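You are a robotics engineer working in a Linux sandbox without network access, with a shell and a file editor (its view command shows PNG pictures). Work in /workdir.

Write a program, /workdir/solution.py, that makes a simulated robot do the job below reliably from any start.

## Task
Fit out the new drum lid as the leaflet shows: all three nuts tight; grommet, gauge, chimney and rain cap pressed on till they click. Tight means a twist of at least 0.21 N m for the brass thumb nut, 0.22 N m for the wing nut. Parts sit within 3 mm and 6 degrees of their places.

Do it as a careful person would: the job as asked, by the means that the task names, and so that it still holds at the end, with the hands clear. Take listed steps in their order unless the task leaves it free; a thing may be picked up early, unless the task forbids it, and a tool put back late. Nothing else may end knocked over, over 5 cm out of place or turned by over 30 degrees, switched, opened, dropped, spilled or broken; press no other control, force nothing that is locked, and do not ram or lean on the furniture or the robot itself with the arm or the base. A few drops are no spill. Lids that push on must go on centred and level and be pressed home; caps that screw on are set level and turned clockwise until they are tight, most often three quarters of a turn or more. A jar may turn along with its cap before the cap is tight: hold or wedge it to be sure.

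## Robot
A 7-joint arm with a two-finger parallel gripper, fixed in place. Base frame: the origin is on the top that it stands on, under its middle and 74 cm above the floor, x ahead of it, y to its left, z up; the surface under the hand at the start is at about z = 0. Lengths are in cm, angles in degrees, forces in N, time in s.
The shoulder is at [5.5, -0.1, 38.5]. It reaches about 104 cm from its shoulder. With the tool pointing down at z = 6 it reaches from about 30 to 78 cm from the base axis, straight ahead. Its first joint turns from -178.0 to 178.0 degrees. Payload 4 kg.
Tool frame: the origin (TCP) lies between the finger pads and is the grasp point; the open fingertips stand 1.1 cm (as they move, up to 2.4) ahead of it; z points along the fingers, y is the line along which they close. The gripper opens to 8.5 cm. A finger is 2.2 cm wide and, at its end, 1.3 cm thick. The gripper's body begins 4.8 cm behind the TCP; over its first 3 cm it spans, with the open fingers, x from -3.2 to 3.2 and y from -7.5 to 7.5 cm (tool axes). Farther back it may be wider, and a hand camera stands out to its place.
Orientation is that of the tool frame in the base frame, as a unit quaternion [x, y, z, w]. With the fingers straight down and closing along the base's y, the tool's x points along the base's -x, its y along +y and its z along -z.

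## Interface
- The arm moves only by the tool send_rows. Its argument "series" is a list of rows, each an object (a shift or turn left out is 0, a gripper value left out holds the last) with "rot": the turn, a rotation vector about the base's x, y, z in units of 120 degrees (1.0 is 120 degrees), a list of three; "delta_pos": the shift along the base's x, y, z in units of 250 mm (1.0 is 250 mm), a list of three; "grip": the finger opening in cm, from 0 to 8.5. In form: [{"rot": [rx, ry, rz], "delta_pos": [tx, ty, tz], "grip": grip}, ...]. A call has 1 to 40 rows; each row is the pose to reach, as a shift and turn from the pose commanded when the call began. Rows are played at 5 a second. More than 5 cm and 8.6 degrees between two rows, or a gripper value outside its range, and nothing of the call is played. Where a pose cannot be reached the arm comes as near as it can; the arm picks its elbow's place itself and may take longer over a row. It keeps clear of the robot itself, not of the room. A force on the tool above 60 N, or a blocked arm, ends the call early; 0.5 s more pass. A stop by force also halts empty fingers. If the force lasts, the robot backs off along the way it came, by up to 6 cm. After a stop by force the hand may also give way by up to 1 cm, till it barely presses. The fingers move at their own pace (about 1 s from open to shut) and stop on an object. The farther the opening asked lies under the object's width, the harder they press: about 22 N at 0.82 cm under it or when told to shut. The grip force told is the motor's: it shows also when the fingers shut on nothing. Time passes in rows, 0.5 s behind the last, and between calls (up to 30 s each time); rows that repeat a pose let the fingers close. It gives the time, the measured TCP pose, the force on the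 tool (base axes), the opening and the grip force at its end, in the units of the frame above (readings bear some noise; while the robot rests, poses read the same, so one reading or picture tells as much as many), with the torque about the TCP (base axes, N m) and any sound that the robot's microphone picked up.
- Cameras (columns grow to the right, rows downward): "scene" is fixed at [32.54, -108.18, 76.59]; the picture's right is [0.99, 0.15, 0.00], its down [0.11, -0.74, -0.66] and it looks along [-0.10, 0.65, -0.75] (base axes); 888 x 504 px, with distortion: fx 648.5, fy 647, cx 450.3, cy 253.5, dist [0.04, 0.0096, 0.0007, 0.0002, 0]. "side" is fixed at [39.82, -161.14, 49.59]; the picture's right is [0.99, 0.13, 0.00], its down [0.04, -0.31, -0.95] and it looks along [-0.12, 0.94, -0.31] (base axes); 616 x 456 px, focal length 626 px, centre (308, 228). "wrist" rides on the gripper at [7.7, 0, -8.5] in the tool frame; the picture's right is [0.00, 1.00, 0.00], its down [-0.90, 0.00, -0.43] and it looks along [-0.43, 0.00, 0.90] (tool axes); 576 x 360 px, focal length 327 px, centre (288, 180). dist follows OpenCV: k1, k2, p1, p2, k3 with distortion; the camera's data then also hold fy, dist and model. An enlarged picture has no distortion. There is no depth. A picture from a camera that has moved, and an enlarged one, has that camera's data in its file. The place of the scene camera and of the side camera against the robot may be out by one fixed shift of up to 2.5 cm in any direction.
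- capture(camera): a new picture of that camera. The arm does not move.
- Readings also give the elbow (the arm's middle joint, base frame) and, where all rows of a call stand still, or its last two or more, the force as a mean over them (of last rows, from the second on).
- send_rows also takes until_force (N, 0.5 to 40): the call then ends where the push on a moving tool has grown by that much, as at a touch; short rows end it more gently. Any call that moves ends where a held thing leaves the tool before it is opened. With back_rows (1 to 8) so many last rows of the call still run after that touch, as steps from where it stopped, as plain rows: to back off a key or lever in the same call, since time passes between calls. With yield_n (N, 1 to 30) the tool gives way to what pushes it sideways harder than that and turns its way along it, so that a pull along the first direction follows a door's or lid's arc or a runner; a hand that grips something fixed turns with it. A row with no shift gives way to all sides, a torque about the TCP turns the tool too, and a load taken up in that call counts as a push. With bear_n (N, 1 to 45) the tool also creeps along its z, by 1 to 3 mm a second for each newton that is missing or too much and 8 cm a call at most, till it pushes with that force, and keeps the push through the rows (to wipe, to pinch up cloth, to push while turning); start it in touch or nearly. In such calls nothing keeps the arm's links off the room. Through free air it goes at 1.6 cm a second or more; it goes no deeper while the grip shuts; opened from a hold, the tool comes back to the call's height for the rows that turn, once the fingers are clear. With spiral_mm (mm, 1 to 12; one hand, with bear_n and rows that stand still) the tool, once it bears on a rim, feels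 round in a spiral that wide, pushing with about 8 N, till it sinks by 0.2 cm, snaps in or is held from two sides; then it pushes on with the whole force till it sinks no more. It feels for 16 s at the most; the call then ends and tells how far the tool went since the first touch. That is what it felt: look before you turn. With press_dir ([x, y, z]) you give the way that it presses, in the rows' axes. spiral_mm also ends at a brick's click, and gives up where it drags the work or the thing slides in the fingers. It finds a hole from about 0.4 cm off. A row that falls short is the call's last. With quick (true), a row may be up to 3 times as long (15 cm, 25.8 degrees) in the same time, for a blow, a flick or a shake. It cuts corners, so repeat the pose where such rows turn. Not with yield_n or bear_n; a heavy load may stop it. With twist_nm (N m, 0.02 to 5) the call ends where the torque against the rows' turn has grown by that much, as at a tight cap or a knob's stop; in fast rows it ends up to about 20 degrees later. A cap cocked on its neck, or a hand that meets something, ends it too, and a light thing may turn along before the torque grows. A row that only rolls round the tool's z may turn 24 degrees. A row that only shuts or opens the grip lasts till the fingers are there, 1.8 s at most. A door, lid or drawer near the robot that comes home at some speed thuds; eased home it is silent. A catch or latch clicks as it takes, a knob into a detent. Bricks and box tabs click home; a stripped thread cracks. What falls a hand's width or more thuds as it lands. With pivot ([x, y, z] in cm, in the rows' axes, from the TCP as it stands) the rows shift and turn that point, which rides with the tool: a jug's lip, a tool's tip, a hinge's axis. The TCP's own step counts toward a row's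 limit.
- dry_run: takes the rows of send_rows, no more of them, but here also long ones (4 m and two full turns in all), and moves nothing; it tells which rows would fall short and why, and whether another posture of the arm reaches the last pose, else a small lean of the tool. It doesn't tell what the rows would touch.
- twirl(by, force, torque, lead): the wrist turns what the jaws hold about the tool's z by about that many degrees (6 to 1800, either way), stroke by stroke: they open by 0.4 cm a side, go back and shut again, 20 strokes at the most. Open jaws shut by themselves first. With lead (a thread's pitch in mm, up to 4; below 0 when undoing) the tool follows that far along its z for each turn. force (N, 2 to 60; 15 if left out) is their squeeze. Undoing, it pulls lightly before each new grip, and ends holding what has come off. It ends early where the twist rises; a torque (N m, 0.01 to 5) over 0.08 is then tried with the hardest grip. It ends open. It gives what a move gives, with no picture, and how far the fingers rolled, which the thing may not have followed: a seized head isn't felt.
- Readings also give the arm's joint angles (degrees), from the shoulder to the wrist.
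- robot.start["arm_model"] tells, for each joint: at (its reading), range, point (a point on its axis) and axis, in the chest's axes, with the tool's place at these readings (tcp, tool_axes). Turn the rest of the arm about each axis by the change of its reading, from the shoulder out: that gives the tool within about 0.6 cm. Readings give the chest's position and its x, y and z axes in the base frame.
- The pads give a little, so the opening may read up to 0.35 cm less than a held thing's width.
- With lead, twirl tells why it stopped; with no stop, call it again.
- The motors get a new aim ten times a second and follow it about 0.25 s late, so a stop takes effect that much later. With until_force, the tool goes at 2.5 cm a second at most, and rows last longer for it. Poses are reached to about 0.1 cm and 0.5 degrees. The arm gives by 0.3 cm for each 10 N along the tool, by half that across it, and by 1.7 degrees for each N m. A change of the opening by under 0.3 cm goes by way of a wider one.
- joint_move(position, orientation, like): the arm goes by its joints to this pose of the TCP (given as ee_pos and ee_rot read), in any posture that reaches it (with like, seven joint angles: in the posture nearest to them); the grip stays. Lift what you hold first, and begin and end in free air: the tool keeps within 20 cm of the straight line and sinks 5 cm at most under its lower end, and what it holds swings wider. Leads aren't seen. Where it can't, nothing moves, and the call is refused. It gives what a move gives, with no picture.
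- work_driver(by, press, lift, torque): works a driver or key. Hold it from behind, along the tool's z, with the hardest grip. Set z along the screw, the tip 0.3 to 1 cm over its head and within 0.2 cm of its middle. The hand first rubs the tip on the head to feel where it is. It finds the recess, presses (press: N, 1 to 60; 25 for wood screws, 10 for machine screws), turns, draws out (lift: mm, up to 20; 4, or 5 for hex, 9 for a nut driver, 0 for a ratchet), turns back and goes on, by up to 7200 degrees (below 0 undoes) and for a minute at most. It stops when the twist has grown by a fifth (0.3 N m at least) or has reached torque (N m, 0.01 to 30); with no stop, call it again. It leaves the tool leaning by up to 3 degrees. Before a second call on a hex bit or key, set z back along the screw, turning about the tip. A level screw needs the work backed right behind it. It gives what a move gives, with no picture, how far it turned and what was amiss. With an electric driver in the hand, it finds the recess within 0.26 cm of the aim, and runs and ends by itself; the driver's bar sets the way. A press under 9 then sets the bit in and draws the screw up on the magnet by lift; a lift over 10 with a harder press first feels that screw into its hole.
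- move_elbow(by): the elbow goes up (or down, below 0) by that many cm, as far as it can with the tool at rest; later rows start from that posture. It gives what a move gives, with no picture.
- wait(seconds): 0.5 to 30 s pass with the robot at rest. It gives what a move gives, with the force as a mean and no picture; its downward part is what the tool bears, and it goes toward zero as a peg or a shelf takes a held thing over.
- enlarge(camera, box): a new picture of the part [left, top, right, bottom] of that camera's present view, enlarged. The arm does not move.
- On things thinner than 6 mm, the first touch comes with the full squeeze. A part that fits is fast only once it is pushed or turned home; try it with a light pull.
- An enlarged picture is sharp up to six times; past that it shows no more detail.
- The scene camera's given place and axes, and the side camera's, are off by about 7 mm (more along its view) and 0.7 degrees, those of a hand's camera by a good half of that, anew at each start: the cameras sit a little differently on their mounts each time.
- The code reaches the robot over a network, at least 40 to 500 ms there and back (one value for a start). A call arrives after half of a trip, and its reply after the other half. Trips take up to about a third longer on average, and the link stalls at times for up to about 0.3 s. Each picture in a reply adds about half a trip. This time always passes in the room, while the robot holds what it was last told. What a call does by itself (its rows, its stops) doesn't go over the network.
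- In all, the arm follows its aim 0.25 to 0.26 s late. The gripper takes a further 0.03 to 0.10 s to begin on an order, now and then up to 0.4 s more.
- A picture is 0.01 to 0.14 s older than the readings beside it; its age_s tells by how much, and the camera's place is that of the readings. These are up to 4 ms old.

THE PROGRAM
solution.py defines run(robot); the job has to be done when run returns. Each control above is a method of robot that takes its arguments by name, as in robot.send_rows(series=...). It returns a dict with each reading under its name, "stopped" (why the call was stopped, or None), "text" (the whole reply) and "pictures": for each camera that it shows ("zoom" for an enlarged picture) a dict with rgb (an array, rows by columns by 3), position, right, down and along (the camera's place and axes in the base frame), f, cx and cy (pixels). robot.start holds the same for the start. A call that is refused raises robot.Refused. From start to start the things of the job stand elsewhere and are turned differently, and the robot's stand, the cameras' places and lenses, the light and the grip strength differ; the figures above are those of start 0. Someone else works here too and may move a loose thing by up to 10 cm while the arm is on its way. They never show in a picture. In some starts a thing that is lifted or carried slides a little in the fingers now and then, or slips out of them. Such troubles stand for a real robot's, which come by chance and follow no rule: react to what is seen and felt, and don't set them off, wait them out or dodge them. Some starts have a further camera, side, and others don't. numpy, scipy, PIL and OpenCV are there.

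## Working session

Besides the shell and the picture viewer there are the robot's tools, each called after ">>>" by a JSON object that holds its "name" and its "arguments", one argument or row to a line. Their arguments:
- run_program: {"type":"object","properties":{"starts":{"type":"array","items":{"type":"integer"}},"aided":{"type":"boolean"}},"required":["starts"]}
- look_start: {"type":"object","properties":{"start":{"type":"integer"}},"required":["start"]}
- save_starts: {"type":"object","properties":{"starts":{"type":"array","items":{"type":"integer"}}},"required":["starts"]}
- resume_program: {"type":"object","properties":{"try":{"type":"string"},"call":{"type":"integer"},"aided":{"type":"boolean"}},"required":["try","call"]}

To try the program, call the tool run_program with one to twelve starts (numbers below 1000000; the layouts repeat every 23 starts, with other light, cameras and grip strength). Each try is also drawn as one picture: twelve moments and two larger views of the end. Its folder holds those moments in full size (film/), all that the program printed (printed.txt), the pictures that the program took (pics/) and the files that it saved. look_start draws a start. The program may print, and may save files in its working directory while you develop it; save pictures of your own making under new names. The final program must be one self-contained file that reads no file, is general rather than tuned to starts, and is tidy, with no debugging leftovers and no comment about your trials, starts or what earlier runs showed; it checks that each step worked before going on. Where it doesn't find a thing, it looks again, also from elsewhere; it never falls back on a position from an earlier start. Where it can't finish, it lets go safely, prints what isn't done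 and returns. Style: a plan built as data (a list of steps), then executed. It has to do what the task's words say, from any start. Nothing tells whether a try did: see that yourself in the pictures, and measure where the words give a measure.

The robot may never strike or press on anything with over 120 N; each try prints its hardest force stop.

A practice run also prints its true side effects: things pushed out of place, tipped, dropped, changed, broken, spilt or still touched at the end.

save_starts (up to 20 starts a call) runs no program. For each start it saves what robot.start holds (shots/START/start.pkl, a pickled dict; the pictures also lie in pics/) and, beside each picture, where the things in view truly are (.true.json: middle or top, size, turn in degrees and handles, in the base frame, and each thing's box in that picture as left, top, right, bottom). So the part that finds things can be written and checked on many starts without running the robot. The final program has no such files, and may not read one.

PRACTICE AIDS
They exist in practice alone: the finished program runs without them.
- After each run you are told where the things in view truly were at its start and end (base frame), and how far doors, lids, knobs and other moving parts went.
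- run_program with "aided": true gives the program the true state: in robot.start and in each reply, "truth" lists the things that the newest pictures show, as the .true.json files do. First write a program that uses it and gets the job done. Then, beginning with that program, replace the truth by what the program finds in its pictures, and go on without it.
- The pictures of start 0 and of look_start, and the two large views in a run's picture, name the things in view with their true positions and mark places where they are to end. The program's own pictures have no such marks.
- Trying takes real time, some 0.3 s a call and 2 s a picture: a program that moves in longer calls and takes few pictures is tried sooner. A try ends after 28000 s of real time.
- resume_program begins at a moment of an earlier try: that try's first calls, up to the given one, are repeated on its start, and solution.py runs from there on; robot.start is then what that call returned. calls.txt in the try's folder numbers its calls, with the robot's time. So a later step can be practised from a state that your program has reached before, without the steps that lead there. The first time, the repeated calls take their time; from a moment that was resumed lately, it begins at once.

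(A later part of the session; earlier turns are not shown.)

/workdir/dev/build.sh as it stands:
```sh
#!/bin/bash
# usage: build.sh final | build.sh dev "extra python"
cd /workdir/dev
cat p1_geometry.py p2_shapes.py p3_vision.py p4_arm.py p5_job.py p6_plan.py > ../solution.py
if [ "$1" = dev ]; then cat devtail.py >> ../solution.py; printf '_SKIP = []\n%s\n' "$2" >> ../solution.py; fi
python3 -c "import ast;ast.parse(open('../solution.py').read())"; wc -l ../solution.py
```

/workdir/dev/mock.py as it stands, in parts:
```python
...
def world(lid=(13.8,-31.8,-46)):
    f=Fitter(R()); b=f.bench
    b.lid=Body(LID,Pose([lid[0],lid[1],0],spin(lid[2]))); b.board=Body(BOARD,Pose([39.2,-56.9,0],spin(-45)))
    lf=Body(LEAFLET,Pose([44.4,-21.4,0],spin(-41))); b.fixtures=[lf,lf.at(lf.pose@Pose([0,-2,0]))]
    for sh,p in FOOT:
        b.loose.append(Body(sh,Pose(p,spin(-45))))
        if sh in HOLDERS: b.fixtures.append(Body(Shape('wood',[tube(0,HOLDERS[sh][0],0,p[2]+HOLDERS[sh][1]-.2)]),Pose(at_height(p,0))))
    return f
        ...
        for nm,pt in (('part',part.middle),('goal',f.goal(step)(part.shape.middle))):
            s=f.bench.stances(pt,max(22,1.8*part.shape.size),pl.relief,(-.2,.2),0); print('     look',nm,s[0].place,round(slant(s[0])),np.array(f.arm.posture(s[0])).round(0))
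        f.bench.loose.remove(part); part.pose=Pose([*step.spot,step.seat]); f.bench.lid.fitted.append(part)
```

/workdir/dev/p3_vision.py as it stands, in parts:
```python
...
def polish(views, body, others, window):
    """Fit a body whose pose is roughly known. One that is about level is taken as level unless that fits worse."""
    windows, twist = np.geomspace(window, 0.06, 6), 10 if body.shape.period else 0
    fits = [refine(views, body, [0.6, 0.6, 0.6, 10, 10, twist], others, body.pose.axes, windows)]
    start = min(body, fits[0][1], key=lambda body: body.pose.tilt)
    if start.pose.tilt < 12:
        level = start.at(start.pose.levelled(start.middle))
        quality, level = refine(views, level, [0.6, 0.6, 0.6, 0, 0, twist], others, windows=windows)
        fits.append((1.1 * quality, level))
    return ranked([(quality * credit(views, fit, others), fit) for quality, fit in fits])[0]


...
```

```bash
cd /workdir/dev; sed -i 's/if start.pose.tilt < 12:/if start.pose.tilt < 25:/' p3_vision.py; sed -i 's/b\.fixtures=\[lf/b.leaflet=[lf/; s/b\.fixtures\.append/b.holders.append/; s/(-\.2,\.2),0)/CLOSE_UP,0)/' mock.py; export OMP_NUM_THREADS=1; python3 mock.py | grep -v look | cut -c1-170; ./build.sh dev "_DROPS=1"
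```

```text
[42.08 31.44 30.95] [ 5.47 -0.11 38.46] [ 7.62  0.02 -8.31] [[-0.   -0.9  -0.43]
 [ 1.    0.   -0.  ]
 [ 0.   -0.43  0.9 ]]
[ 37.8   21.73  42.72 -91.84]
[ 39.11  20.87  46.5  101.36]
[ 73.2    0.    84.59 -41.14]
[51.57  6.17 37.35 14.22]
first spacer lean -8 head 330 w 1.8 tips 1.10 cost 0.5 pick [63.  1. 58. -7.] place [32.  2. 16.  2.] tilt 0 yaw -46 6.1
second spacer lean 0 head 0 w 1.8 tips 1.10 cost 0.0 pick [63.  0. 51. 20.] place [38.  0. 17. 25.] tilt 0 yaw -46 3.3
handle bar lean -4 head 0 w 2.6 tips 0.20 cost 0.3 pick [69.  2. 69. 23.] place [35.  6. 18. 22.] tilt 0 yaw -46 0.4
first thumb nut lean -4 head 255 w 2.85 tips 0.35 cost 0.3 pick [ 69.   4.  65. -83.] place [ 29.  14.  13. -37.] tilt 0 yaw -31 4.4
second thumb nut lean 12 head 315 w 2.85 tips 0.36 cost 0.8 pick [ 70.   8.  54. -35.] place [  36.   40.   18. -113.] tilt 0 yaw -91 2.9
damper disc lean 0 head 270 w 7.4 tips -0.20 cost 0.0 pick [ 58.   0.  42. -77.] place [ 38.   0.  13. -50.] tilt 0 yaw -46 1.8
washer lean 0 head 285 w 2.2 tips -0.15 cost 0.0 pick [ 67.   0.  59. -64.] place [ 38.   0.  15. -35.] tilt 0 yaw -46 3.5
wing nut lean 20 head 0 w 1.45 tips 0.41 cost 2.2 pick [69. 12. 43. 32.] place [ 38.  48.  27. 148.] tilt 0 yaw -1 0.7
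grommet lean -12 head 120 w 2.6 tips 1.01 cost 1.8 pick [ 70.  11.  60. 121.] place [36. 40. 19. 39.] tilt 0 yaw -91 2.1
gauge lean 8 head 30 w 4.6 tips 4.81 cost 0.5 pick [70.  5. 62. 38.] place [ 32.  60.   7. 108.] tilt 0 yaw -46 3.4
chimney lean -8 head 345 w 4.4 tips 3.81 cost 0.5 pick [60.  2. 56. -8.] place [29.  2. 15.  2.] tilt 0 yaw -46 5.3
rain cap lean -8 head 330 w 5.6 tips 0.81 cost 0.5 pick [ 68.   4.  69. -23.] place [29.  3. 20. -5.] tilt 0 yaw -46 3.6
1592 ../solution.py
```

>>> {"name": "run_program", "arguments": {
  "starts": [0,1,2,3,4,5,6,7,8,9,11,23],
  "aided": true
}}

```text
start 0: the program ran to its end; ended at 1193 s after 531 calls; force stops 0; side effects: none; picture: runs/020_start0/film.png
truly, at the start (base frame, cm): new drum lid middle [13.8, -31.8, 5.0], turned -46.0 degrees; steel spacer middle [28.3, -53.7, 2.2], turned -45.0 degrees; steel spacer middle [31.8, -57.3, 2.2], turned -45.0 degrees; wooden handle bar middle [28.6, -63.3, 2.8], turned -45.0 degrees; damper disc middle [36.1, -49.5, 2.9], turned -45.0 degrees; copper washer middle [42.4, -55.9, 2.2], turned -45.0 degrees; brass thumb nut middle [36.4, -61.9, 1.8], turned -45.0 degrees; brass thumb nut middle [41.0, -66.5, 1.8], turned -45.0 degrees; wing nut middle [37.5, -72.1, 2.1], turned -45.0 degrees; chimney pipe middle [41.4, -42.8, 4.5], turned -45.0 degrees; red rain cap middle [47.4, -48.8, 3.0], turned -45.0 degrees; blue grommet middle [48.1, -60.8, 2.4], turned -45.0 degrees; pit gauge middle [53.7, -55.2, 4.5], turned -45.0 degrees; hardware board middle [39.2, -56.9, 2.8], turned -45.0 degrees; leaflet middle [44.4, -21.4, 13.3], turned -41.0 degrees
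truly, at the end (base frame, cm): new drum lid middle [13.8, -31.7, 5.0], turned -46.0 degrees; steel spacer middle [9.8, -27.5, 5.7], turned -39.0 degrees; steel spacer middle [26.1, -44.3, 0.8], turned 110.0 degrees; wooden handle bar middle [28.7, -63.3, 2.8], turned -45.0 degrees; damper disc middle [7.8, -37.6, 5.2], turned -46.0 degrees; copper washer middle [7.8, -37.5, 5.0], turned -55.0 degrees; brass thumb nut middle [36.5, -61.9, 1.8], turned -45.0 degrees; brass thumb nut middle [41.1, -66.4, 1.8], turned -45.0 degrees; wing nut middle [7.8, -37.5, 6.3], turned -42.0 degrees; chimney pipe middle [15.2, -22.3, 8.0], turned -23.0 degrees; red rain cap middle [15.2, -22.3, 12.4], turned -67.0 degrees; blue grommet middle [23.4, -30.8, 4.7], turned -6.0 degrees; pit gauge middle [50.8, -50.3, 2.3], turned -31.0 degrees; leaflet middle [44.4, -21.4, 13.3], turned -41.0 degrees
truly, parts that move: brown takeout box right front ear turns from 90 (shut) to 0 (open) degrees: -0 at the start, -0 to -0 on the way, -0 at the end; brown takeout box left front ear turns from 90 (shut) to 0 (open) degrees: -0 at the start, -0 to -0 on the way, -0 at the end; brown takeout box left inner wall turns from 90 (shut) to 0 (open) degrees: 0 at the start, 0 to 0 on the way, 0 at the end; brown takeout box right outer wall turns from 90 (shut) to 0 (open) degrees: 0 at the start, 0 to 0 on the way, 0 at the end; brown takeout box right inner wall turns from 90 (shut) to 0 (open) degrees: 0 at the start, 0 to 0 on the way, 0 at the end; brown takeout box front wall turns from 90 (shut) to 0 (open) degrees: 0 at the start, 0 to 0 on the way, 0 at the end; brown takeout box left outer wall turns from 90 (shut) to 0 (open) degrees: 0 at the start, 0 to 0 on the way, 0 at the end
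first spacer: dropped on purpose; trying again
second spacer: dropped on purpose; trying again
second spacer: the part slipped out of the fingers; trying again
FAILED second spacer a part lies where the hand cannot take it
damper disc: dropped on purpose; trying again
washer: dropped on purpose; trying again
wing nut: dropped on purpose; trying again
grommet: dropped on purpose; trying again
gauge: dropped on purpose; trying again
FAILED gauge a part lies where the hand cannot take it
chimney: dropped on purpose; trying again
rain cap: dropped on purpose; trying again
end t 1192.8 calls 531 cpu 444

start 1: the program ran to its end; ended at 2024 s after 879 calls; force stops 0; side effects: none; picture: runs/020_start1/film.png
truly, at the start (base frame, cm): new drum lid middle [13.9, -33.3, 5.0], turned -46.0 degrees; steel spacer middle [28.3, -53.7, 2.2], turned -45.0 degrees; steel spacer middle [31.8, -57.3, 2.2], turned -45.0 degrees; wooden handle bar middle [28.6, -63.3, 2.8], turned -45.0 degrees; damper disc middle [36.1, -49.5, 2.9], turned -45.0 degrees; copper washer middle [42.4, -55.9, 2.2], turned -45.0 degrees; brass thumb nut middle [36.4, -61.9, 1.8], turned -45.0 degrees; brass thumb nut middle [41.0, -66.5, 1.8], turned -45.0 degrees; wing nut middle [37.5, -72.1, 2.1], turned -45.0 degrees; chimney pipe middle [41.4, -42.8, 4.5], turned -45.0 degrees; red rain cap middle [47.4, -48.8, 3.0], turned -45.0 degrees; blue grommet middle [48.1, -60.8, 2.4], turned -45.0 degrees; pit gauge middle [53.7, -55.2, 4.5], turned -45.0 degrees
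truly, at the end (base frame, cm): new drum lid middle [13.8, -33.1, 5.0], turned -46.0 degrees; steel spacer middle [9.8, -29.0, 5.7], turned -47.0 degrees; steel spacer middle [17.8, -37.4, 5.7], turned -46.0 degrees; wooden handle bar middle [13.7, -33.0, 7.7], turned -47.0 degrees; damper disc middle [7.7, -38.8, 5.2], turned -47.0 degrees; copper washer middle [7.7, -38.8, 5.0], turned 132.0 degrees; brass thumb nut middle [9.8, -28.9, 9.2], turned -75.0 degrees; brass thumb nut middle [17.8, -37.3, 9.2], turned -56.0 degrees; wing nut middle [7.8, -38.8, 6.3], turned -72.0 degrees; chimney pipe middle [15.3, -23.7, 8.0], turned -47.0 degrees; red rain cap middle [15.3, -23.7, 12.4], turned -40.0 degrees; blue grommet middle [23.4, -32.2, 4.7], turned -11.0 degrees; pit gauge middle [46.7, -43.3, 4.1], turned 122.0 degrees; leaflet middle [45.7, -24.7, 13.3], turned -46.0 degrees
first spacer: dropped on purpose; trying again
second spacer: dropped on purpose; trying again
handle bar: dropped on purpose; trying again
first thumb nut: dropped on purpose; trying again
second thumb nut: dropped on purpose; trying again
damper disc: dropped on purpose; trying again
washer: dropped on purpose; trying again
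wing nut: dropped on purpose; trying again
grommet: dropped on purpose; trying again
gauge: dropped on purpose; trying again
FAILED gauge a part lies where the hand cannot take it
chimney: dropped on purpose; trying again
rain cap: dropped on purpose; trying again
end t 2023.8 calls 879 cpu 922

start 2: the program ran to its end; ended at 2386 s after 1004 calls; force stops 0; side effects: none; picture: runs/020_start2/film.png
truly, at the start (base frame, cm): new drum lid middle [14.6, -34.7, 5.0], turned -45.0 degrees; steel spacer middle [28.3, -53.7, 2.2], turned -45.0 degrees; steel spacer middle [31.8, -57.3, 2.2], turned -45.0 degrees; wooden handle bar middle [28.6, -63.3, 2.8], turned -45.0 degrees; damper disc middle [36.1, -49.5, 2.9], turned -45.0 degrees; copper washer middle [42.4, -55.9, 2.2], turned -45.0 degrees; brass thumb nut middle [36.4, -61.9, 1.8], turned -45.0 degrees; brass thumb nut middle [41.0, -66.5, 1.8], turned -45.0 degrees; wing nut middle [37.5, -72.1, 2.1], turned -45.0 degrees; chimney pipe middle [41.4, -42.8, 4.5], turned -45.0 degrees; red rain cap middle [47.4, -48.8, 3.0], turned -45.0 degrees; blue grommet middle [48.1, -60.8, 2.4], turned -45.0 degrees; pit gauge middle [53.7, -55.2, 4.5], turned -45.0 degrees; leaflet middle [37.5, -16.4, 13.3], turned -44.0 degrees
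truly, at the end (base frame, cm): new drum lid middle [14.6, -34.8, 5.0], turned -45.0 degrees; steel spacer middle [10.5, -30.7, 5.7], turned 5.0 degrees; steel spacer middle [18.6, -38.9, 5.7], turned -17.0 degrees; wooden handle bar middle [14.6, -34.8, 7.7], turned -45.0 degrees; damper disc middle [8.7, -40.7, 5.2], turned -44.0 degrees; copper washer middle [8.7, -40.7, 5.0], turned -45.0 degrees; brass thumb nut middle [10.5, -30.7, 9.2], turned -56.0 degrees; brass thumb nut middle [18.7, -38.9, 9.2], turned 156.0 degrees; wing nut middle [7.9, -42.5, 5.8], turned -16.0 degrees; chimney pipe middle [15.9, -25.3, 8.0], turned 75.0 degrees; red rain cap middle [15.9, -25.2, 12.3], turned 49.0 degrees; blue grommet middle [23.7, -58.5, 2.2], turned -73.0 degrees; pit gauge middle [53.7, -55.2, 4.5], turned -45.0 degrees; leaflet middle [37.5, -16.4, 13.3], turned -44.0 degrees
truly, parts that move: brown takeout box right front ear turns from 90 (shut) to 0 (open) degrees: -0 at the start, -0 to -0 on the way, -0 at the end; brown takeout box front wall turns from 90 (shut) to 0 (open) degrees: 0 at the start, 0 to 0 on the way, 0 at the end; brown takeout box left front ear turns from 90 (shut) to 0 (open) degrees: -0 at the start, -0 to -0 on the way, -0 at the end
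first spacer: dropped on purpose; trying again
second spacer: dropped on purpose; trying again
handle bar: dropped on purpose; trying again
first thumb nut: dropped on purpose; trying again
second thumb nut: dropped on purpose; trying again
damper disc: dropped on purpose; trying again
washer: dropped on purpose; trying again
wing nut: dropped on purpose; trying again
FAILED wing nut a part lies where the hand cannot take it
grommet: dropped on purpose; trying again
grommet: the fingers met something on the way down; trying again
grommet: the fingers met something on the way down; trying again
grommet: the fingers met something on the way down; trying again
grommet: the fingers met something on the way down; trying again
grommet: the fingers met something on the way down; trying again
grommet: the fingers met something on the way down; trying again
grommet: the fingers met something on the way down; trying again
grommet: the fingers met something on the way down; trying again
grommet: the fingers met something on the way down; trying again
grommet: the fingers met something on the way down; trying again
grommet: the fingers met something on the way down; trying again
grommet: the fingers met something on the way down; trying again
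FAILED grommet too many attempts at the grommet failed
chimney: dropped on purpose; trying again
rain cap: dropped on purpose; trying again
FAILED rain cap too many attempts at the rain cap failed
end t 2385.5 calls 1004 cpu 916

start 3: the program ran to its end; ended at 4652 s after 2359 calls; force stops 0; side effects: none; picture: runs/020_start3/film.png
truly, at the start (base frame, cm): new drum lid middle [14.3, -31.7, 5.0], turned -44.0 degrees; steel spacer middle [28.3, -53.7, 2.2], turned -45.0 degrees; steel spacer middle [31.8, -57.3, 2.2], turned -45.0 degrees; wooden handle bar middle [28.6, -63.3, 2.8], turned -45.0 degrees; damper disc middle [36.1, -49.5, 2.9], turned -45.0 degrees; copper washer middle [42.4, -55.9, 2.2], turned -45.0 degrees; brass thumb nut middle [36.4, -61.9, 1.8], turned -45.0 degrees; brass thumb nut middle [41.0, -66.5, 1.8], turned -45.0 degrees; wing nut middle [37.5, -72.1, 2.1], turned -45.0 degrees; chimney pipe middle [41.4, -42.8, 4.5], turned -45.0 degrees; red rain cap middle [47.4, -48.8, 3.0], turned -45.0 degrees; blue grommet middle [48.1, -60.8, 2.4], turned -45.0 degrees; pit gauge middle [53.7, -55.2, 4.5], turned -45.0 degrees; leaflet middle [44.0, -20.1, 13.3], turned -42.0 degrees; hardware board middle [39.2, -56.9, 2.8], turned -45.0 degrees
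truly, at the end (base frame, cm): new drum lid middle [14.5, -32.4, 5.0], turned -42.0 degrees; steel spacer middle [10.2, -28.4, 5.7], turned -55.0 degrees; steel spacer middle [18.7, -36.2, 5.7], turned -45.0 degrees; wooden handle bar middle [14.4, -32.4, 7.7], turned -43.0 degrees; damper disc middle [8.8, -38.6, 5.2], turned -43.0 degrees; copper washer middle [8.9, -38.5, 5.0], turned -51.0 degrees; brass thumb nut middle [10.2, -28.4, 9.3], turned 69.0 degrees; brass thumb nut middle [40.8, -66.3, 1.8], turned -45.0 degrees; wing nut middle [8.9, -38.5, 6.3], turned -84.0 degrees; chimney pipe middle [15.3, -22.9, 8.0], turned -42.0 degrees; red rain cap middle [15.3, -22.9, 12.4], turned 53.0 degrees; blue grommet middle [24.0, -30.8, 4.7], turned -7.0 degrees; pit gauge middle [31.2, -42.5, 1.3], turned 41.0 degrees; leaflet middle [44.0, -20.1, 13.3], turned -42.0 degrees
truly, parts that move: brown takeout box right front ear turns from 90 (shut) to 0 (open) degrees: -0 at the start, -0 to -0 on the way, -0 at the end; brown takeout box front wall turns from 90 (shut) to 0 (open) degrees: 0 at the start, 0 to 0 on the way, 0 at the end; brown takeout box right outer wall turns from 90 (shut) to 0 (open) degrees: 0 at the start, 0 to 0 on the way, 0 at the end; brown takeout box right inner wall turns from 90 (shut) to 0 (open) degrees: 0 at the start, 0 to 0 on the way, 0 at the end
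first spacer: dropped on purpose; trying again
second spacer: dropped on purpose; trying again
handle bar: dropped on purpose; trying again
first thumb nut: dropped on purpose; trying again
first thumb nut: the fingers missed the part; trying again
FAILED first thumb nut too many attempts at the first thumb nut failed
damper disc: dropped on purpose; trying again
washer: dropped on purpose; trying again
wing nut: dropped on purpose; trying again
grommet: dropped on purpose; trying again
gauge: dropped on purpose; trying again
FAILED gauge the part was not found
chimney: dropped on purpose; trying again
rain cap: dropped on purpose; trying again
end t 4651.6 calls 2359 cpu 1958

start 4: the program ran to its end; ended at 1844 s after 796 calls; force stops 0; side effects: none; picture: runs/020_start4/film.png
truly, at the start (base frame, cm): new drum lid middle [14.8, -33.7, 5.0], turned -40.0 degrees; steel spacer middle [28.3, -53.7, 2.2], turned -45.0 degrees; steel spacer middle [31.8, -57.3, 2.2], turned -45.0 degrees; wooden handle bar middle [28.6, -63.3, 2.8], turned -45.0 degrees; damper disc middle [36.1, -49.5, 2.9], turned -45.0 degrees; copper washer middle [42.4, -55.9, 2.2], turned -45.0 degrees; brass thumb nut middle [36.4, -61.9, 1.8], turned -45.0 degrees; brass thumb nut middle [41.0, -66.5, 1.8], turned -45.0 degrees; wing nut middle [37.5, -72.1, 2.1], turned -45.0 degrees; chimney pipe middle [41.4, -42.8, 4.5], turned -45.0 degrees; red rain cap middle [47.4, -48.8, 3.0], turned -45.0 degrees; blue grommet middle [48.1, -60.8, 2.4], turned -45.0 degrees; pit gauge middle [53.7, -55.2, 4.5], turned -45.0 degrees; leaflet middle [46.3, -23.4, 13.3], turned -44.0 degrees
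truly, at the end (base frame, cm): new drum lid middle [14.8, -33.7, 5.0], turned -40.0 degrees; steel spacer middle [10.2, -30.0, 5.7], turned -16.0 degrees; steel spacer middle [19.2, -37.4, 5.7], turned -49.0 degrees; wooden handle bar middle [14.8, -33.7, 7.7], turned -40.0 degrees; damper disc middle [9.5, -40.2, 5.2], turned -40.0 degrees; copper washer middle [9.5, -40.1, 5.0], turned -32.0 degrees; brass thumb nut middle [10.3, -30.0, 9.2], turned -79.0 degrees; brass thumb nut middle [19.2, -37.4, 9.2], turned -51.0 degrees; wing nut middle [9.5, -40.1, 6.3], turned -33.0 degrees; chimney pipe middle [40.1, -35.3, 2.4], turned -93.0 degrees; red rain cap middle [47.4, -48.8, 3.0], turned -45.0 degrees; blue grommet middle [40.9, -46.5, 2.0], turned -79.0 degrees; pit gauge middle [53.7, -55.1, 4.5], turned -45.0 degrees; leaflet middle [46.4, -23.4, 13.3], turned -44.0 degrees; hardware board middle [39.2, -56.9, 2.8], turned -45.0 degrees
first spacer: dropped on purpose; trying again
second spacer: dropped on purpose; trying again
handle bar: dropped on purpose; trying again
first thumb nut: the part is no longer where it was; trying again
first thumb nut: dropped on purpose; trying again
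second thumb nut: dropped on purpose; trying again
damper disc: dropped on purpose; trying again
washer: dropped on purpose; trying again
wing nut: dropped on purpose; trying again
grommet: dropped on purpose; trying again
FAILED grommet a part lies where the hand cannot take it
chimney: dropped on purpose; trying again
FAILED chimney a part lies where the hand cannot take it
end t 1843.8 calls 796 cpu 725

start 5: the program ran to its end; ended at 2056 s after 811 calls; force stops 0; side effects: none; picture: runs/020_start5/film.png
truly, at the start (base frame, cm): new drum lid middle [14.9, -32.6, 5.0], turned -49.0 degrees; steel spacer middle [28.3, -53.7, 2.2], turned -45.0 degrees; steel spacer middle [31.8, -57.3, 2.2], turned -45.0 degrees; wooden handle bar middle [28.6, -63.3, 2.8], turned -45.0 degrees; damper disc middle [36.1, -49.5, 2.9], turned -45.0 degrees; copper washer middle [42.4, -55.9, 2.2], turned -45.0 degrees; brass thumb nut middle [36.4, -61.9, 1.8], turned -45.0 degrees; brass thumb nut middle [41.0, -66.5, 1.8], turned -45.0 degrees; wing nut middle [37.5, -72.1, 2.1], turned -45.0 degrees; chimney pipe middle [41.4, -42.8, 4.5], turned -45.0 degrees; red rain cap middle [47.4, -48.8, 3.0], turned -45.0 degrees; blue grommet middle [48.1, -60.8, 2.4], turned -45.0 degrees; pit gauge middle [53.7, -55.2, 4.5], turned -45.0 degrees; hardware board middle [39.2, -56.9, 2.8], turned -45.0 degrees; leaflet middle [44.1, -19.8, 13.3], turned -48.0 degrees
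truly, at the end (base frame, cm): new drum lid middle [14.9, -32.5, 5.0], turned -49.0 degrees; steel spacer middle [11.1, -28.1, 5.7], turned -48.0 degrees; steel spacer middle [18.8, -36.9, 5.7], turned -42.0 degrees; wooden handle bar middle [15.0, -32.5, 7.7], turned -49.0 degrees; damper disc middle [8.6, -38.0, 5.2], turned -49.0 degrees; copper washer middle [8.7, -38.0, 5.0], turned -64.0 degrees; brass thumb nut middle [11.1, -28.1, 9.2], turned -75.0 degrees; brass thumb nut middle [18.7, -36.9, 9.2], turned -28.0 degrees; wing nut middle [10.0, -40.8, 5.5], turned 19.0 degrees; chimney pipe middle [16.9, -23.2, 8.0], turned -169.0 degrees; red rain cap middle [41.2, -34.4, 2.0], turned -133.0 degrees; blue grommet middle [24.6, -32.1, 4.7], turned -71.0 degrees; pit gauge middle [45.4, -54.7, 4.1], turned 8.0 degrees; leaflet middle [44.2, -19.7, 13.3], turned -47.0 degrees; hardware board middle [39.2, -56.9, 2.8], turned -45.0 degrees
first spacer: dropped on purpose; trying again
second spacer: dropped on purpose; trying again
handle bar: dropped on purpose; trying again
first thumb nut: dropped on purpose; trying again
second thumb nut: dropped on purpose; trying again
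damper disc: dropped on purpose; trying again
washer: dropped on purpose; trying again
wing nut: dropped on purpose; trying again
FAILED wing nut a part lies where the hand cannot take it
grommet: dropped on purpose; trying again
gauge: dropped on purpose; trying again
FAILED gauge a part lies where the hand cannot take it
chimney: dropped on purpose; trying again
rain cap: dropped on purpose; trying again
FAILED rain cap a part lies where the hand cannot take it
end t 2055.6 calls 811 cpu 1479

start 6: the program ran to its end; ended at 1174 s after 483 calls; force stops 0; side effects: none; picture: runs/020_start6/film.png
truly, at the start (base frame, cm): new drum lid middle [14.5, -33.4, 5.0], turned -46.0 degrees; steel spacer middle [28.3, -53.7, 2.2], turned -45.0 degrees; steel spacer middle [31.8, -57.3, 2.2], turned -45.0 degrees; wooden handle bar middle [28.6, -63.3, 2.8], turned -45.0 degrees; damper disc middle [36.1, -49.5, 2.9], turned -45.0 degrees; copper washer middle [42.4, -55.9, 2.2], turned -45.0 degrees; brass thumb nut middle [36.4, -61.9, 1.8], turned -45.0 degrees; brass thumb nut middle [41.0, -66.5, 1.8], turned -45.0 degrees; wing nut middle [37.5, -72.1, 2.1], turned -45.0 degrees; chimney pipe middle [41.4, -42.8, 4.5], turned -45.0 degrees; red rain cap middle [47.4, -48.8, 3.0], turned -45.0 degrees; blue grommet middle [48.1, -60.8, 2.4], turned -45.0 degrees; pit gauge middle [53.7, -55.2, 4.5], turned -45.0 degrees; leaflet middle [44.0, -21.0, 13.3], turned -46.0 degrees; hardware board middle [39.2, -56.9, 2.8], turned -45.0 degrees
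truly, at the end (base frame, cm): new drum lid middle [14.2, -33.4, 5.0], turned -46.0 degrees; steel spacer middle [25.8, -46.6, 0.8], turned 115.0 degrees; steel spacer middle [31.8, -57.3, 2.2], turned -45.0 degrees; wooden handle bar middle [28.6, -63.3, 2.8], turned -45.0 degrees; damper disc middle [8.3, -39.2, 5.2], turned -46.0 degrees; copper washer middle [8.3, -39.3, 5.0], turned -50.0 degrees; brass thumb nut middle [36.4, -61.9, 1.8], turned -45.0 degrees; brass thumb nut middle [40.9, -66.5, 1.8], turned -45.0 degrees; wing nut middle [8.3, -39.2, 6.3], turned -44.0 degrees; chimney pipe middle [15.7, -24.0, 8.0], turned -45.0 degrees; red rain cap middle [15.7, -24.0, 12.4], turned -28.0 degrees; blue grommet middle [23.9, -32.4, 4.7], turned -4.0 degrees; pit gauge middle [58.5, -51.0, 3.1], turned -49.0 degrees; leaflet middle [44.0, -21.0, 13.3], turned -46.0 degrees
first spacer: dropped on purpose; trying again
FAILED first spacer a part lies where the hand cannot take it
damper disc: dropped on purpose; trying again
washer: dropped on purpose; trying again
wing nut: dropped on purpose; trying again
grommet: dropped on purpose; trying again
gauge: dropped on purpose; trying again
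FAILED gauge a part lies where the hand cannot take it
chimney: dropped on purpose; trying again
chimney: the part is stuck; trying again
rain cap: dropped on purpose; trying again
end t 1173.9 calls 483 cpu 438

start 7: the program ran to its end; ended at 1877 s after 587 calls; force stops 0; side effects: none; picture: runs/020_start7/film.png
truly, at the start (base frame, cm): new drum lid middle [15.5, -33.7, 5.0], turned -51.0 degrees; steel spacer middle [28.3, -53.7, 2.2], turned -45.0 degrees; steel spacer middle [31.8, -57.3, 2.2], turned -45.0 degrees; wooden handle bar middle [28.6, -63.3, 2.8], turned -45.0 degrees; damper disc middle [36.1, -49.5, 2.9], turned -45.0 degrees; copper washer middle [42.4, -55.9, 2.2], turned -45.0 degrees; brass thumb nut middle [36.4, -61.9, 1.8], turned -45.0 degrees; brass thumb nut middle [41.0, -66.5, 1.8], turned -45.0 degrees; wing nut middle [37.5, -72.1, 2.1], turned -45.0 degrees; chimney pipe middle [41.4, -42.8, 4.5], turned -45.0 degrees; red rain cap middle [47.4, -48.8, 3.0], turned -45.0 degrees; blue grommet middle [48.1, -60.8, 2.4], turned -45.0 degrees; pit gauge middle [53.7, -55.2, 4.5], turned -45.0 degrees
truly, at the end (base frame, cm): new drum lid middle [15.5, -33.7, 5.0], turned -51.0 degrees; steel spacer middle [11.8, -29.2, 5.7], turned -28.0 degrees; steel spacer middle [19.2, -38.1, 5.7], turned -63.0 degrees; wooden handle bar middle [27.1, -57.4, 2.3], turned -39.0 degrees; damper disc middle [9.0, -39.0, 5.2], turned -51.0 degrees; copper washer middle [9.0, -39.0, 5.0], turned -28.0 degrees; brass thumb nut middle [36.4, -61.9, 1.8], turned -45.0 degrees; brass thumb nut middle [41.0, -66.5, 1.8], turned -45.0 degrees; wing nut middle [9.1, -38.9, 6.3], turned -60.0 degrees; chimney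 pipe middle [39.3, -30.7, 2.1], turned -135.0 degrees; red rain cap middle [47.4, -48.8, 3.0], turned -45.0 degrees; blue grommet middle [25.2, -33.5, 4.7], turned -79.0 degrees; pit gauge middle [57.4, -50.4, 2.5], turned 119.0 degrees; leaflet middle [44.7, -20.1, 13.3], turned -45.0 degrees; hardware board middle [39.2, -56.9, 2.8], turned -45.0 degrees
first spacer: the part slipped out of the fingers; trying again
first spacer: dropped on purpose; trying again
second spacer: dropped on purpose; trying again
handle bar: the part slipped out of the fingers; trying again
FAILED handle bar a part lies where the hand cannot take it
damper disc: dropped on purpose; trying again
washer: dropped on purpose; trying again
washer: the part slipped out of the fingers; trying again
wing nut: dropped on purpose; trying again
grommet: dropped on purpose; trying again
gauge: dropped on purpose; trying again
FAILED gauge the part was not found
chimney: dropped on purpose; trying again
FAILED chimney a part lies where the hand cannot take it
end t 1876.7 calls 587 cpu 1635

start 8: the program ran to its end; ended at 2891 s after 991 calls; force stops 0; side effects: none; picture: runs/020_start8/film.png
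truly, at the start (base frame, cm): new drum lid middle [15.1, -33.2, 5.0], turned -44.0 degrees; steel spacer middle [28.3, -53.7, 2.2], turned -45.0 degrees; steel spacer middle [31.8, -57.3, 2.2], turned -45.0 degrees; wooden handle bar middle [28.6, -63.3, 2.8], turned -45.0 degrees; damper disc middle [36.1, -49.5, 2.9], turned -45.0 degrees; copper washer middle [42.4, -55.9, 2.2], turned -45.0 degrees; brass thumb nut middle [36.4, -61.9, 1.8], turned -45.0 degrees; brass thumb nut middle [41.0, -66.5, 1.8], turned -45.0 degrees; wing nut middle [37.5, -72.1, 2.1], turned -45.0 degrees; chimney pipe middle [41.4, -42.8, 4.5], turned -45.0 degrees; red rain cap middle [47.4, -48.8, 3.0], turned -45.0 degrees; blue grommet middle [48.1, -60.8, 2.4], turned -45.0 degrees; pit gauge middle [53.7, -55.2, 4.5], turned -45.0 degrees; leaflet middle [47.6, -23.0, 13.3], turned -43.0 degrees
truly, at the end (base frame, cm): new drum lid middle [15.1, -33.2, 5.0], turned -44.0 degrees; steel spacer middle [11.0, -29.1, 5.7], turned 129.0 degrees; steel spacer middle [19.3, -37.2, 5.7], turned -51.0 degrees; wooden handle bar middle [15.2, -33.2, 7.7], turned -45.0 degrees; damper disc middle [9.3, -39.2, 5.2], turned -45.0 degrees; copper washer middle [9.2, -39.1, 5.0], turned -63.0 degrees; brass thumb nut middle [11.0, -29.1, 9.2], turned -61.0 degrees; brass thumb nut middle [19.2, -37.2, 9.2], turned -29.0 degrees; wing nut middle [9.3, -39.1, 6.9], turned -17.0 degrees; chimney pipe middle [16.3, -23.7, 8.0], turned -42.0 degrees; red rain cap middle [16.3, -23.7, 12.4], turned -41.0 degrees; blue grommet middle [37.8, -61.2, 2.2], turned -62.0 degrees; pit gauge middle [53.7, -55.2, 4.5], turned -45.0 degrees; leaflet middle [47.6, -23.0, 13.3], turned -43.0 degrees
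first spacer: dropped on purpose; trying again
second spacer: dropped on purpose; trying again
handle bar: dropped on purpose; trying again
first thumb nut: dropped on purpose; trying again
second thumb nut: dropped on purpose; trying again
damper disc: the part slipped out of the fingers; trying again
damper disc: dropped on purpose; trying again
washer: dropped on purpose; trying again
wing nut: dropped on purpose; trying again
FAILED wing nut the part was not found
grommet: dropped on purpose; trying again
FAILED grommet too many attempts at the grommet failed
chimney: dropped on purpose; trying again
rain cap: dropped on purpose; trying again
end t 2891.2 calls 991 cpu 1857

start 9: the program ran to its end; ended at 4365 s after 2369 calls; force stops 0; side effects: none; picture: runs/020_start9/film.png
truly, at the start (base frame, cm): new drum lid middle [13.4, -31.6, 5.0], turned -44.0 degrees; steel spacer middle [28.3, -53.7, 2.2], turned -45.0 degrees; steel spacer middle [31.8, -57.3, 2.2], turned -45.0 degrees; wooden handle bar middle [28.6, -63.3, 2.8], turned -45.0 degrees; damper disc middle [36.1, -49.5, 2.9], turned -45.0 degrees; copper washer middle [42.4, -55.9, 2.2], turned -45.0 degrees; brass thumb nut middle [36.4, -61.9, 1.8], turned -45.0 degrees; brass thumb nut middle [41.0, -66.5, 1.8], turned -45.0 degrees; wing nut middle [37.5, -72.1, 2.1], turned -45.0 degrees; chimney pipe middle [41.4, -42.8, 4.5], turned -45.0 degrees; red rain cap middle [47.4, -48.8, 3.0], turned -45.0 degrees; blue grommet middle [48.1, -60.8, 2.4], turned -45.0 degrees; pit gauge middle [53.7, -55.2, 4.5], turned -45.0 degrees
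truly, at the end (base frame, cm): new drum lid middle [14.2, -31.4, 5.0], turned -46.0 degrees; steel spacer middle [10.1, -27.3, 5.7], turned -48.0 degrees; steel spacer middle [18.2, -35.5, 5.7], turned -23.0 degrees; wooden handle bar middle [14.2, -31.3, 7.7], turned -47.0 degrees; damper disc middle [8.3, -37.3, 5.2], turned -46.0 degrees; copper washer middle [8.4, -37.2, 5.0], turned -38.0 degrees; brass thumb nut middle [10.2, -27.2, 9.3], turned 112.0 degrees; brass thumb nut middle [41.1, -66.4, 1.8], turned -45.0 degrees; wing nut middle [8.3, -37.2, 6.3], turned -76.0 degrees; chimney pipe middle [15.6, -21.9, 8.0], turned -42.0 degrees; red rain cap middle [40.0, -34.0, 2.0], turned -69.0 degrees; blue grommet middle [30.5, -37.4, 1.0], turned 160.0 degrees; pit gauge middle [53.8, -55.1, 4.5], turned -45.0 degrees; leaflet middle [43.9, -20.2, 13.3], turned -49.0 degrees; hardware board middle [39.3, -56.9, 2.8], turned -45.0 degrees
first spacer: dropped on purpose; trying again
second spacer: dropped on purpose; trying again
handle bar: dropped on purpose; trying again
first thumb nut: the part is no longer where it was; trying again
first thumb nut: dropped on purpose; trying again
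FAILED first thumb nut too many attempts at the first thumb nut failed
damper disc: dropped on purpose; trying again
washer: dropped on purpose; trying again
wing nut: dropped on purpose; trying again
grommet: dropped on purpose; trying again
FAILED grommet a part lies where the hand cannot take it
chimney: dropped on purpose; trying again
chimney: the part is stuck; trying again
rain cap: dropped on purpose; trying again
FAILED rain cap a part lies where the hand cannot take it
end t 4364.8 calls 2369 cpu 543

start 11: the program ran to its end; ended at 1661 s after 662 calls; force stops 0; side effects: none; picture: runs/020_start11/film.png
truly, at the start (base frame, cm): new drum lid middle [14.7, -32.4, 5.0], turned -47.0 degrees; steel spacer middle [28.3, -53.7, 2.2], turned -45.0 degrees; steel spacer middle [31.8, -57.3, 2.2], turned -45.0 degrees; wooden handle bar middle [28.6, -63.3, 2.8], turned -45.0 degrees; damper disc middle [36.1, -49.5, 2.9], turned -45.0 degrees; copper washer middle [42.4, -55.9, 2.2], turned -45.0 degrees; brass thumb nut middle [36.4, -61.9, 1.8], turned -45.0 degrees; brass thumb nut middle [41.0, -66.5, 1.8], turned -45.0 degrees; wing nut middle [37.5, -72.1, 2.1], turned -45.0 degrees; chimney pipe middle [41.4, -42.8, 4.5], turned -45.0 degrees; red rain cap middle [47.4, -48.8, 3.0], turned -45.0 degrees; blue grommet middle [48.1, -60.8, 2.4], turned -45.0 degrees; pit gauge middle [53.7, -55.2, 4.5], turned -45.0 degrees; leaflet middle [45.5, -22.1, 13.3], turned -48.0 degrees; hardware board middle [39.2, -56.9, 2.8], turned -45.0 degrees
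truly, at the end (base frame, cm): new drum lid middle [14.7, -32.4, 5.0], turned -47.0 degrees; steel spacer middle [10.7, -28.1, 5.7], turned -40.0 degrees; steel spacer middle [11.6, -24.0, 5.3], turned 43.0 degrees; wooden handle bar middle [28.6, -63.3, 2.8], turned -45.0 degrees; damper disc middle [8.6, -38.1, 5.2], turned -46.0 degrees; copper washer middle [8.6, -38.1, 5.0], turned -19.0 degrees; brass thumb nut middle [36.4, -61.9, 1.8], turned -45.0 degrees; brass thumb nut middle [41.0, -66.5, 1.8], turned -45.0 degrees; wing nut middle [23.7, -55.6, 2.1], turned -30.0 degrees; chimney pipe middle [16.3, -23.0, 8.0], turned -31.0 degrees; red rain cap middle [16.3, -23.0, 12.4], turned -46.0 degrees; blue grommet middle [24.4, -31.6, 5.5], turned 153.0 degrees; pit gauge middle [53.7, -55.2, 4.5], turned -45.0 degrees; leaflet middle [45.5, -22.1, 13.3], turned -48.0 degrees
truly, parts that move: brown takeout box front wall turns from 90 (shut) to 0 (open) degrees: 0 at the start, 0 to 0 on the way, 0 at the end
first spacer: dropped on purpose; trying again
second spacer: dropped on purpose; trying again
FAILED second spacer a part lies where the hand cannot take it
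damper disc: dropped on purpose; trying again
washer: dropped on purpose; trying again
wing nut: dropped on purpose; trying again
FAILED wing nut a part lies where the hand cannot take it
grommet: dropped on purpose; trying again
FAILED grommet too many attempts at the grommet failed
chimney: dropped on purpose; trying again
rain cap: dropped on purpose; trying again
end t 1660.6 calls 662 cpu 450

start 23: the program ran to its end; ended at 2564 s after 876 calls; force stops 0; side effects: none; picture: runs/020_start23/film.png
truly, at the start (base frame, cm): new drum lid middle [13.8, -31.8, 5.0], turned -46.0 degrees; steel spacer middle [28.3, -53.7, 2.2], turned -45.0 degrees; steel spacer middle [31.8, -57.3, 2.2], turned -45.0 degrees; wooden handle bar middle [28.6, -63.3, 2.8], turned -45.0 degrees; damper disc middle [36.1, -49.5, 2.9], turned -45.0 degrees; copper washer middle [42.4, -55.9, 2.2], turned -45.0 degrees; brass thumb nut middle [36.4, -61.9, 1.8], turned -45.0 degrees; brass thumb nut middle [41.0, -66.5, 1.8], turned -45.0 degrees; wing nut middle [37.5, -72.1, 2.1], turned -45.0 degrees; chimney pipe middle [41.4, -42.8, 4.5], turned -45.0 degrees; red rain cap middle [47.4, -48.8, 3.0], turned -45.0 degrees; blue grommet middle [48.1, -60.8, 2.4], turned -45.0 degrees; pit gauge middle [53.7, -55.2, 4.5], turned -45.0 degrees; leaflet middle [44.4, -21.4, 13.3], turned -41.0 degrees; hardware board middle [39.2, -56.9, 2.8], turned -45.0 degrees
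truly, at the end (base frame, cm): new drum lid middle [13.8, -31.8, 5.0], turned -46.0 degrees; steel spacer middle [9.7, -27.6, 5.7], turned -39.0 degrees; steel spacer middle [17.9, -36.0, 5.7], turned -47.0 degrees; wooden handle bar middle [13.8, -31.8, 7.7], turned -46.0 degrees; damper disc middle [7.9, -37.6, 5.2], turned -46.0 degrees; copper washer middle [7.9, -37.6, 5.0], turned 21.0 degrees; brass thumb nut middle [9.7, -27.6, 9.2], turned -117.0 degrees; brass thumb nut middle [17.8, -35.9, 9.2], turned -36.0 degrees; wing nut middle [22.2, -51.0, 0.7], turned 38.0 degrees; chimney pipe middle [27.3, -20.2, 3.3], turned -134.0 degrees; red rain cap middle [47.4, -48.8, 3.0], turned -45.0 degrees; blue grommet middle [23.4, -30.8, 4.7], turned -5.0 degrees; pit gauge middle [40.6, -34.5, 3.1], turned 78.0 degrees; hardware board middle [39.2, -57.0, 2.8], turned -45.0 degrees
truly, parts that move: brown takeout box right front ear turns from 90 (shut) to 0 (open) degrees: -0 at the start, -0 to -0 on the way, -0 at the end; brown takeout box left front ear turns from 90 (shut) to 0 (open) degrees: -0 at the start, -0 to -0 on the way, -0 at the end; brown takeout box left inner wall turns from 90 (shut) to 0 (open) degrees: 0 at the start, 0 to 0 on the way, 0 at the end; brown takeout box front wall turns from 90 (shut) to 0 (open) degrees: 0 at the start, 0 to 0 on the way, 0 at the end; brown takeout box right inner wall turns from 90 (shut) to 0 (open) degrees: 0 at the start, 0 to 0 on the way, 0 at the end; brown takeout box right outer wall turns from 90 (shut) to 0 (open) degrees: 0 at the start, 0 to 0 on the way, 0 at the end; brown takeout box right wall top turns from 90 (shut) to 0 (open) degrees: 0 at the start, 0 to 0 on the way, 0 at the end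; brown takeout box left wall top turns from 90 (shut) to 0 (open) degrees: 0 at the start, 0 to 0 on the way, 0 at the end
first spacer: dropped on purpose; trying again
second spacer: dropped on purpose; trying again
handle bar: dropped on purpose; trying again
first thumb nut: dropped on purpose; trying again
first thumb nut: the part is no longer where it was; trying again
second thumb nut: dropped on purpose; trying again
damper disc: dropped on purpose; trying again
washer: dropped on purpose; trying again
wing nut: dropped on purpose; trying again
FAILED wing nut a part lies where the hand cannot take it
grommet: dropped on purpose; trying again
gauge: dropped on purpose; trying again
FAILED gauge a part lies where the hand cannot take it
chimney: dropped on purpose; trying again
chimney: the arm was stopped: stopped in row 7: the arm was blocked (hand on something outside); the commanded pose is now the measured one; trying again
chimney: the arm was stopped: stopped in row 7: the arm was blocked (hand on something outside); the commanded pose is now the measured one; trying again
FAILED chimney the part was not found
end t 2564.1 calls 876 cpu 2486
```

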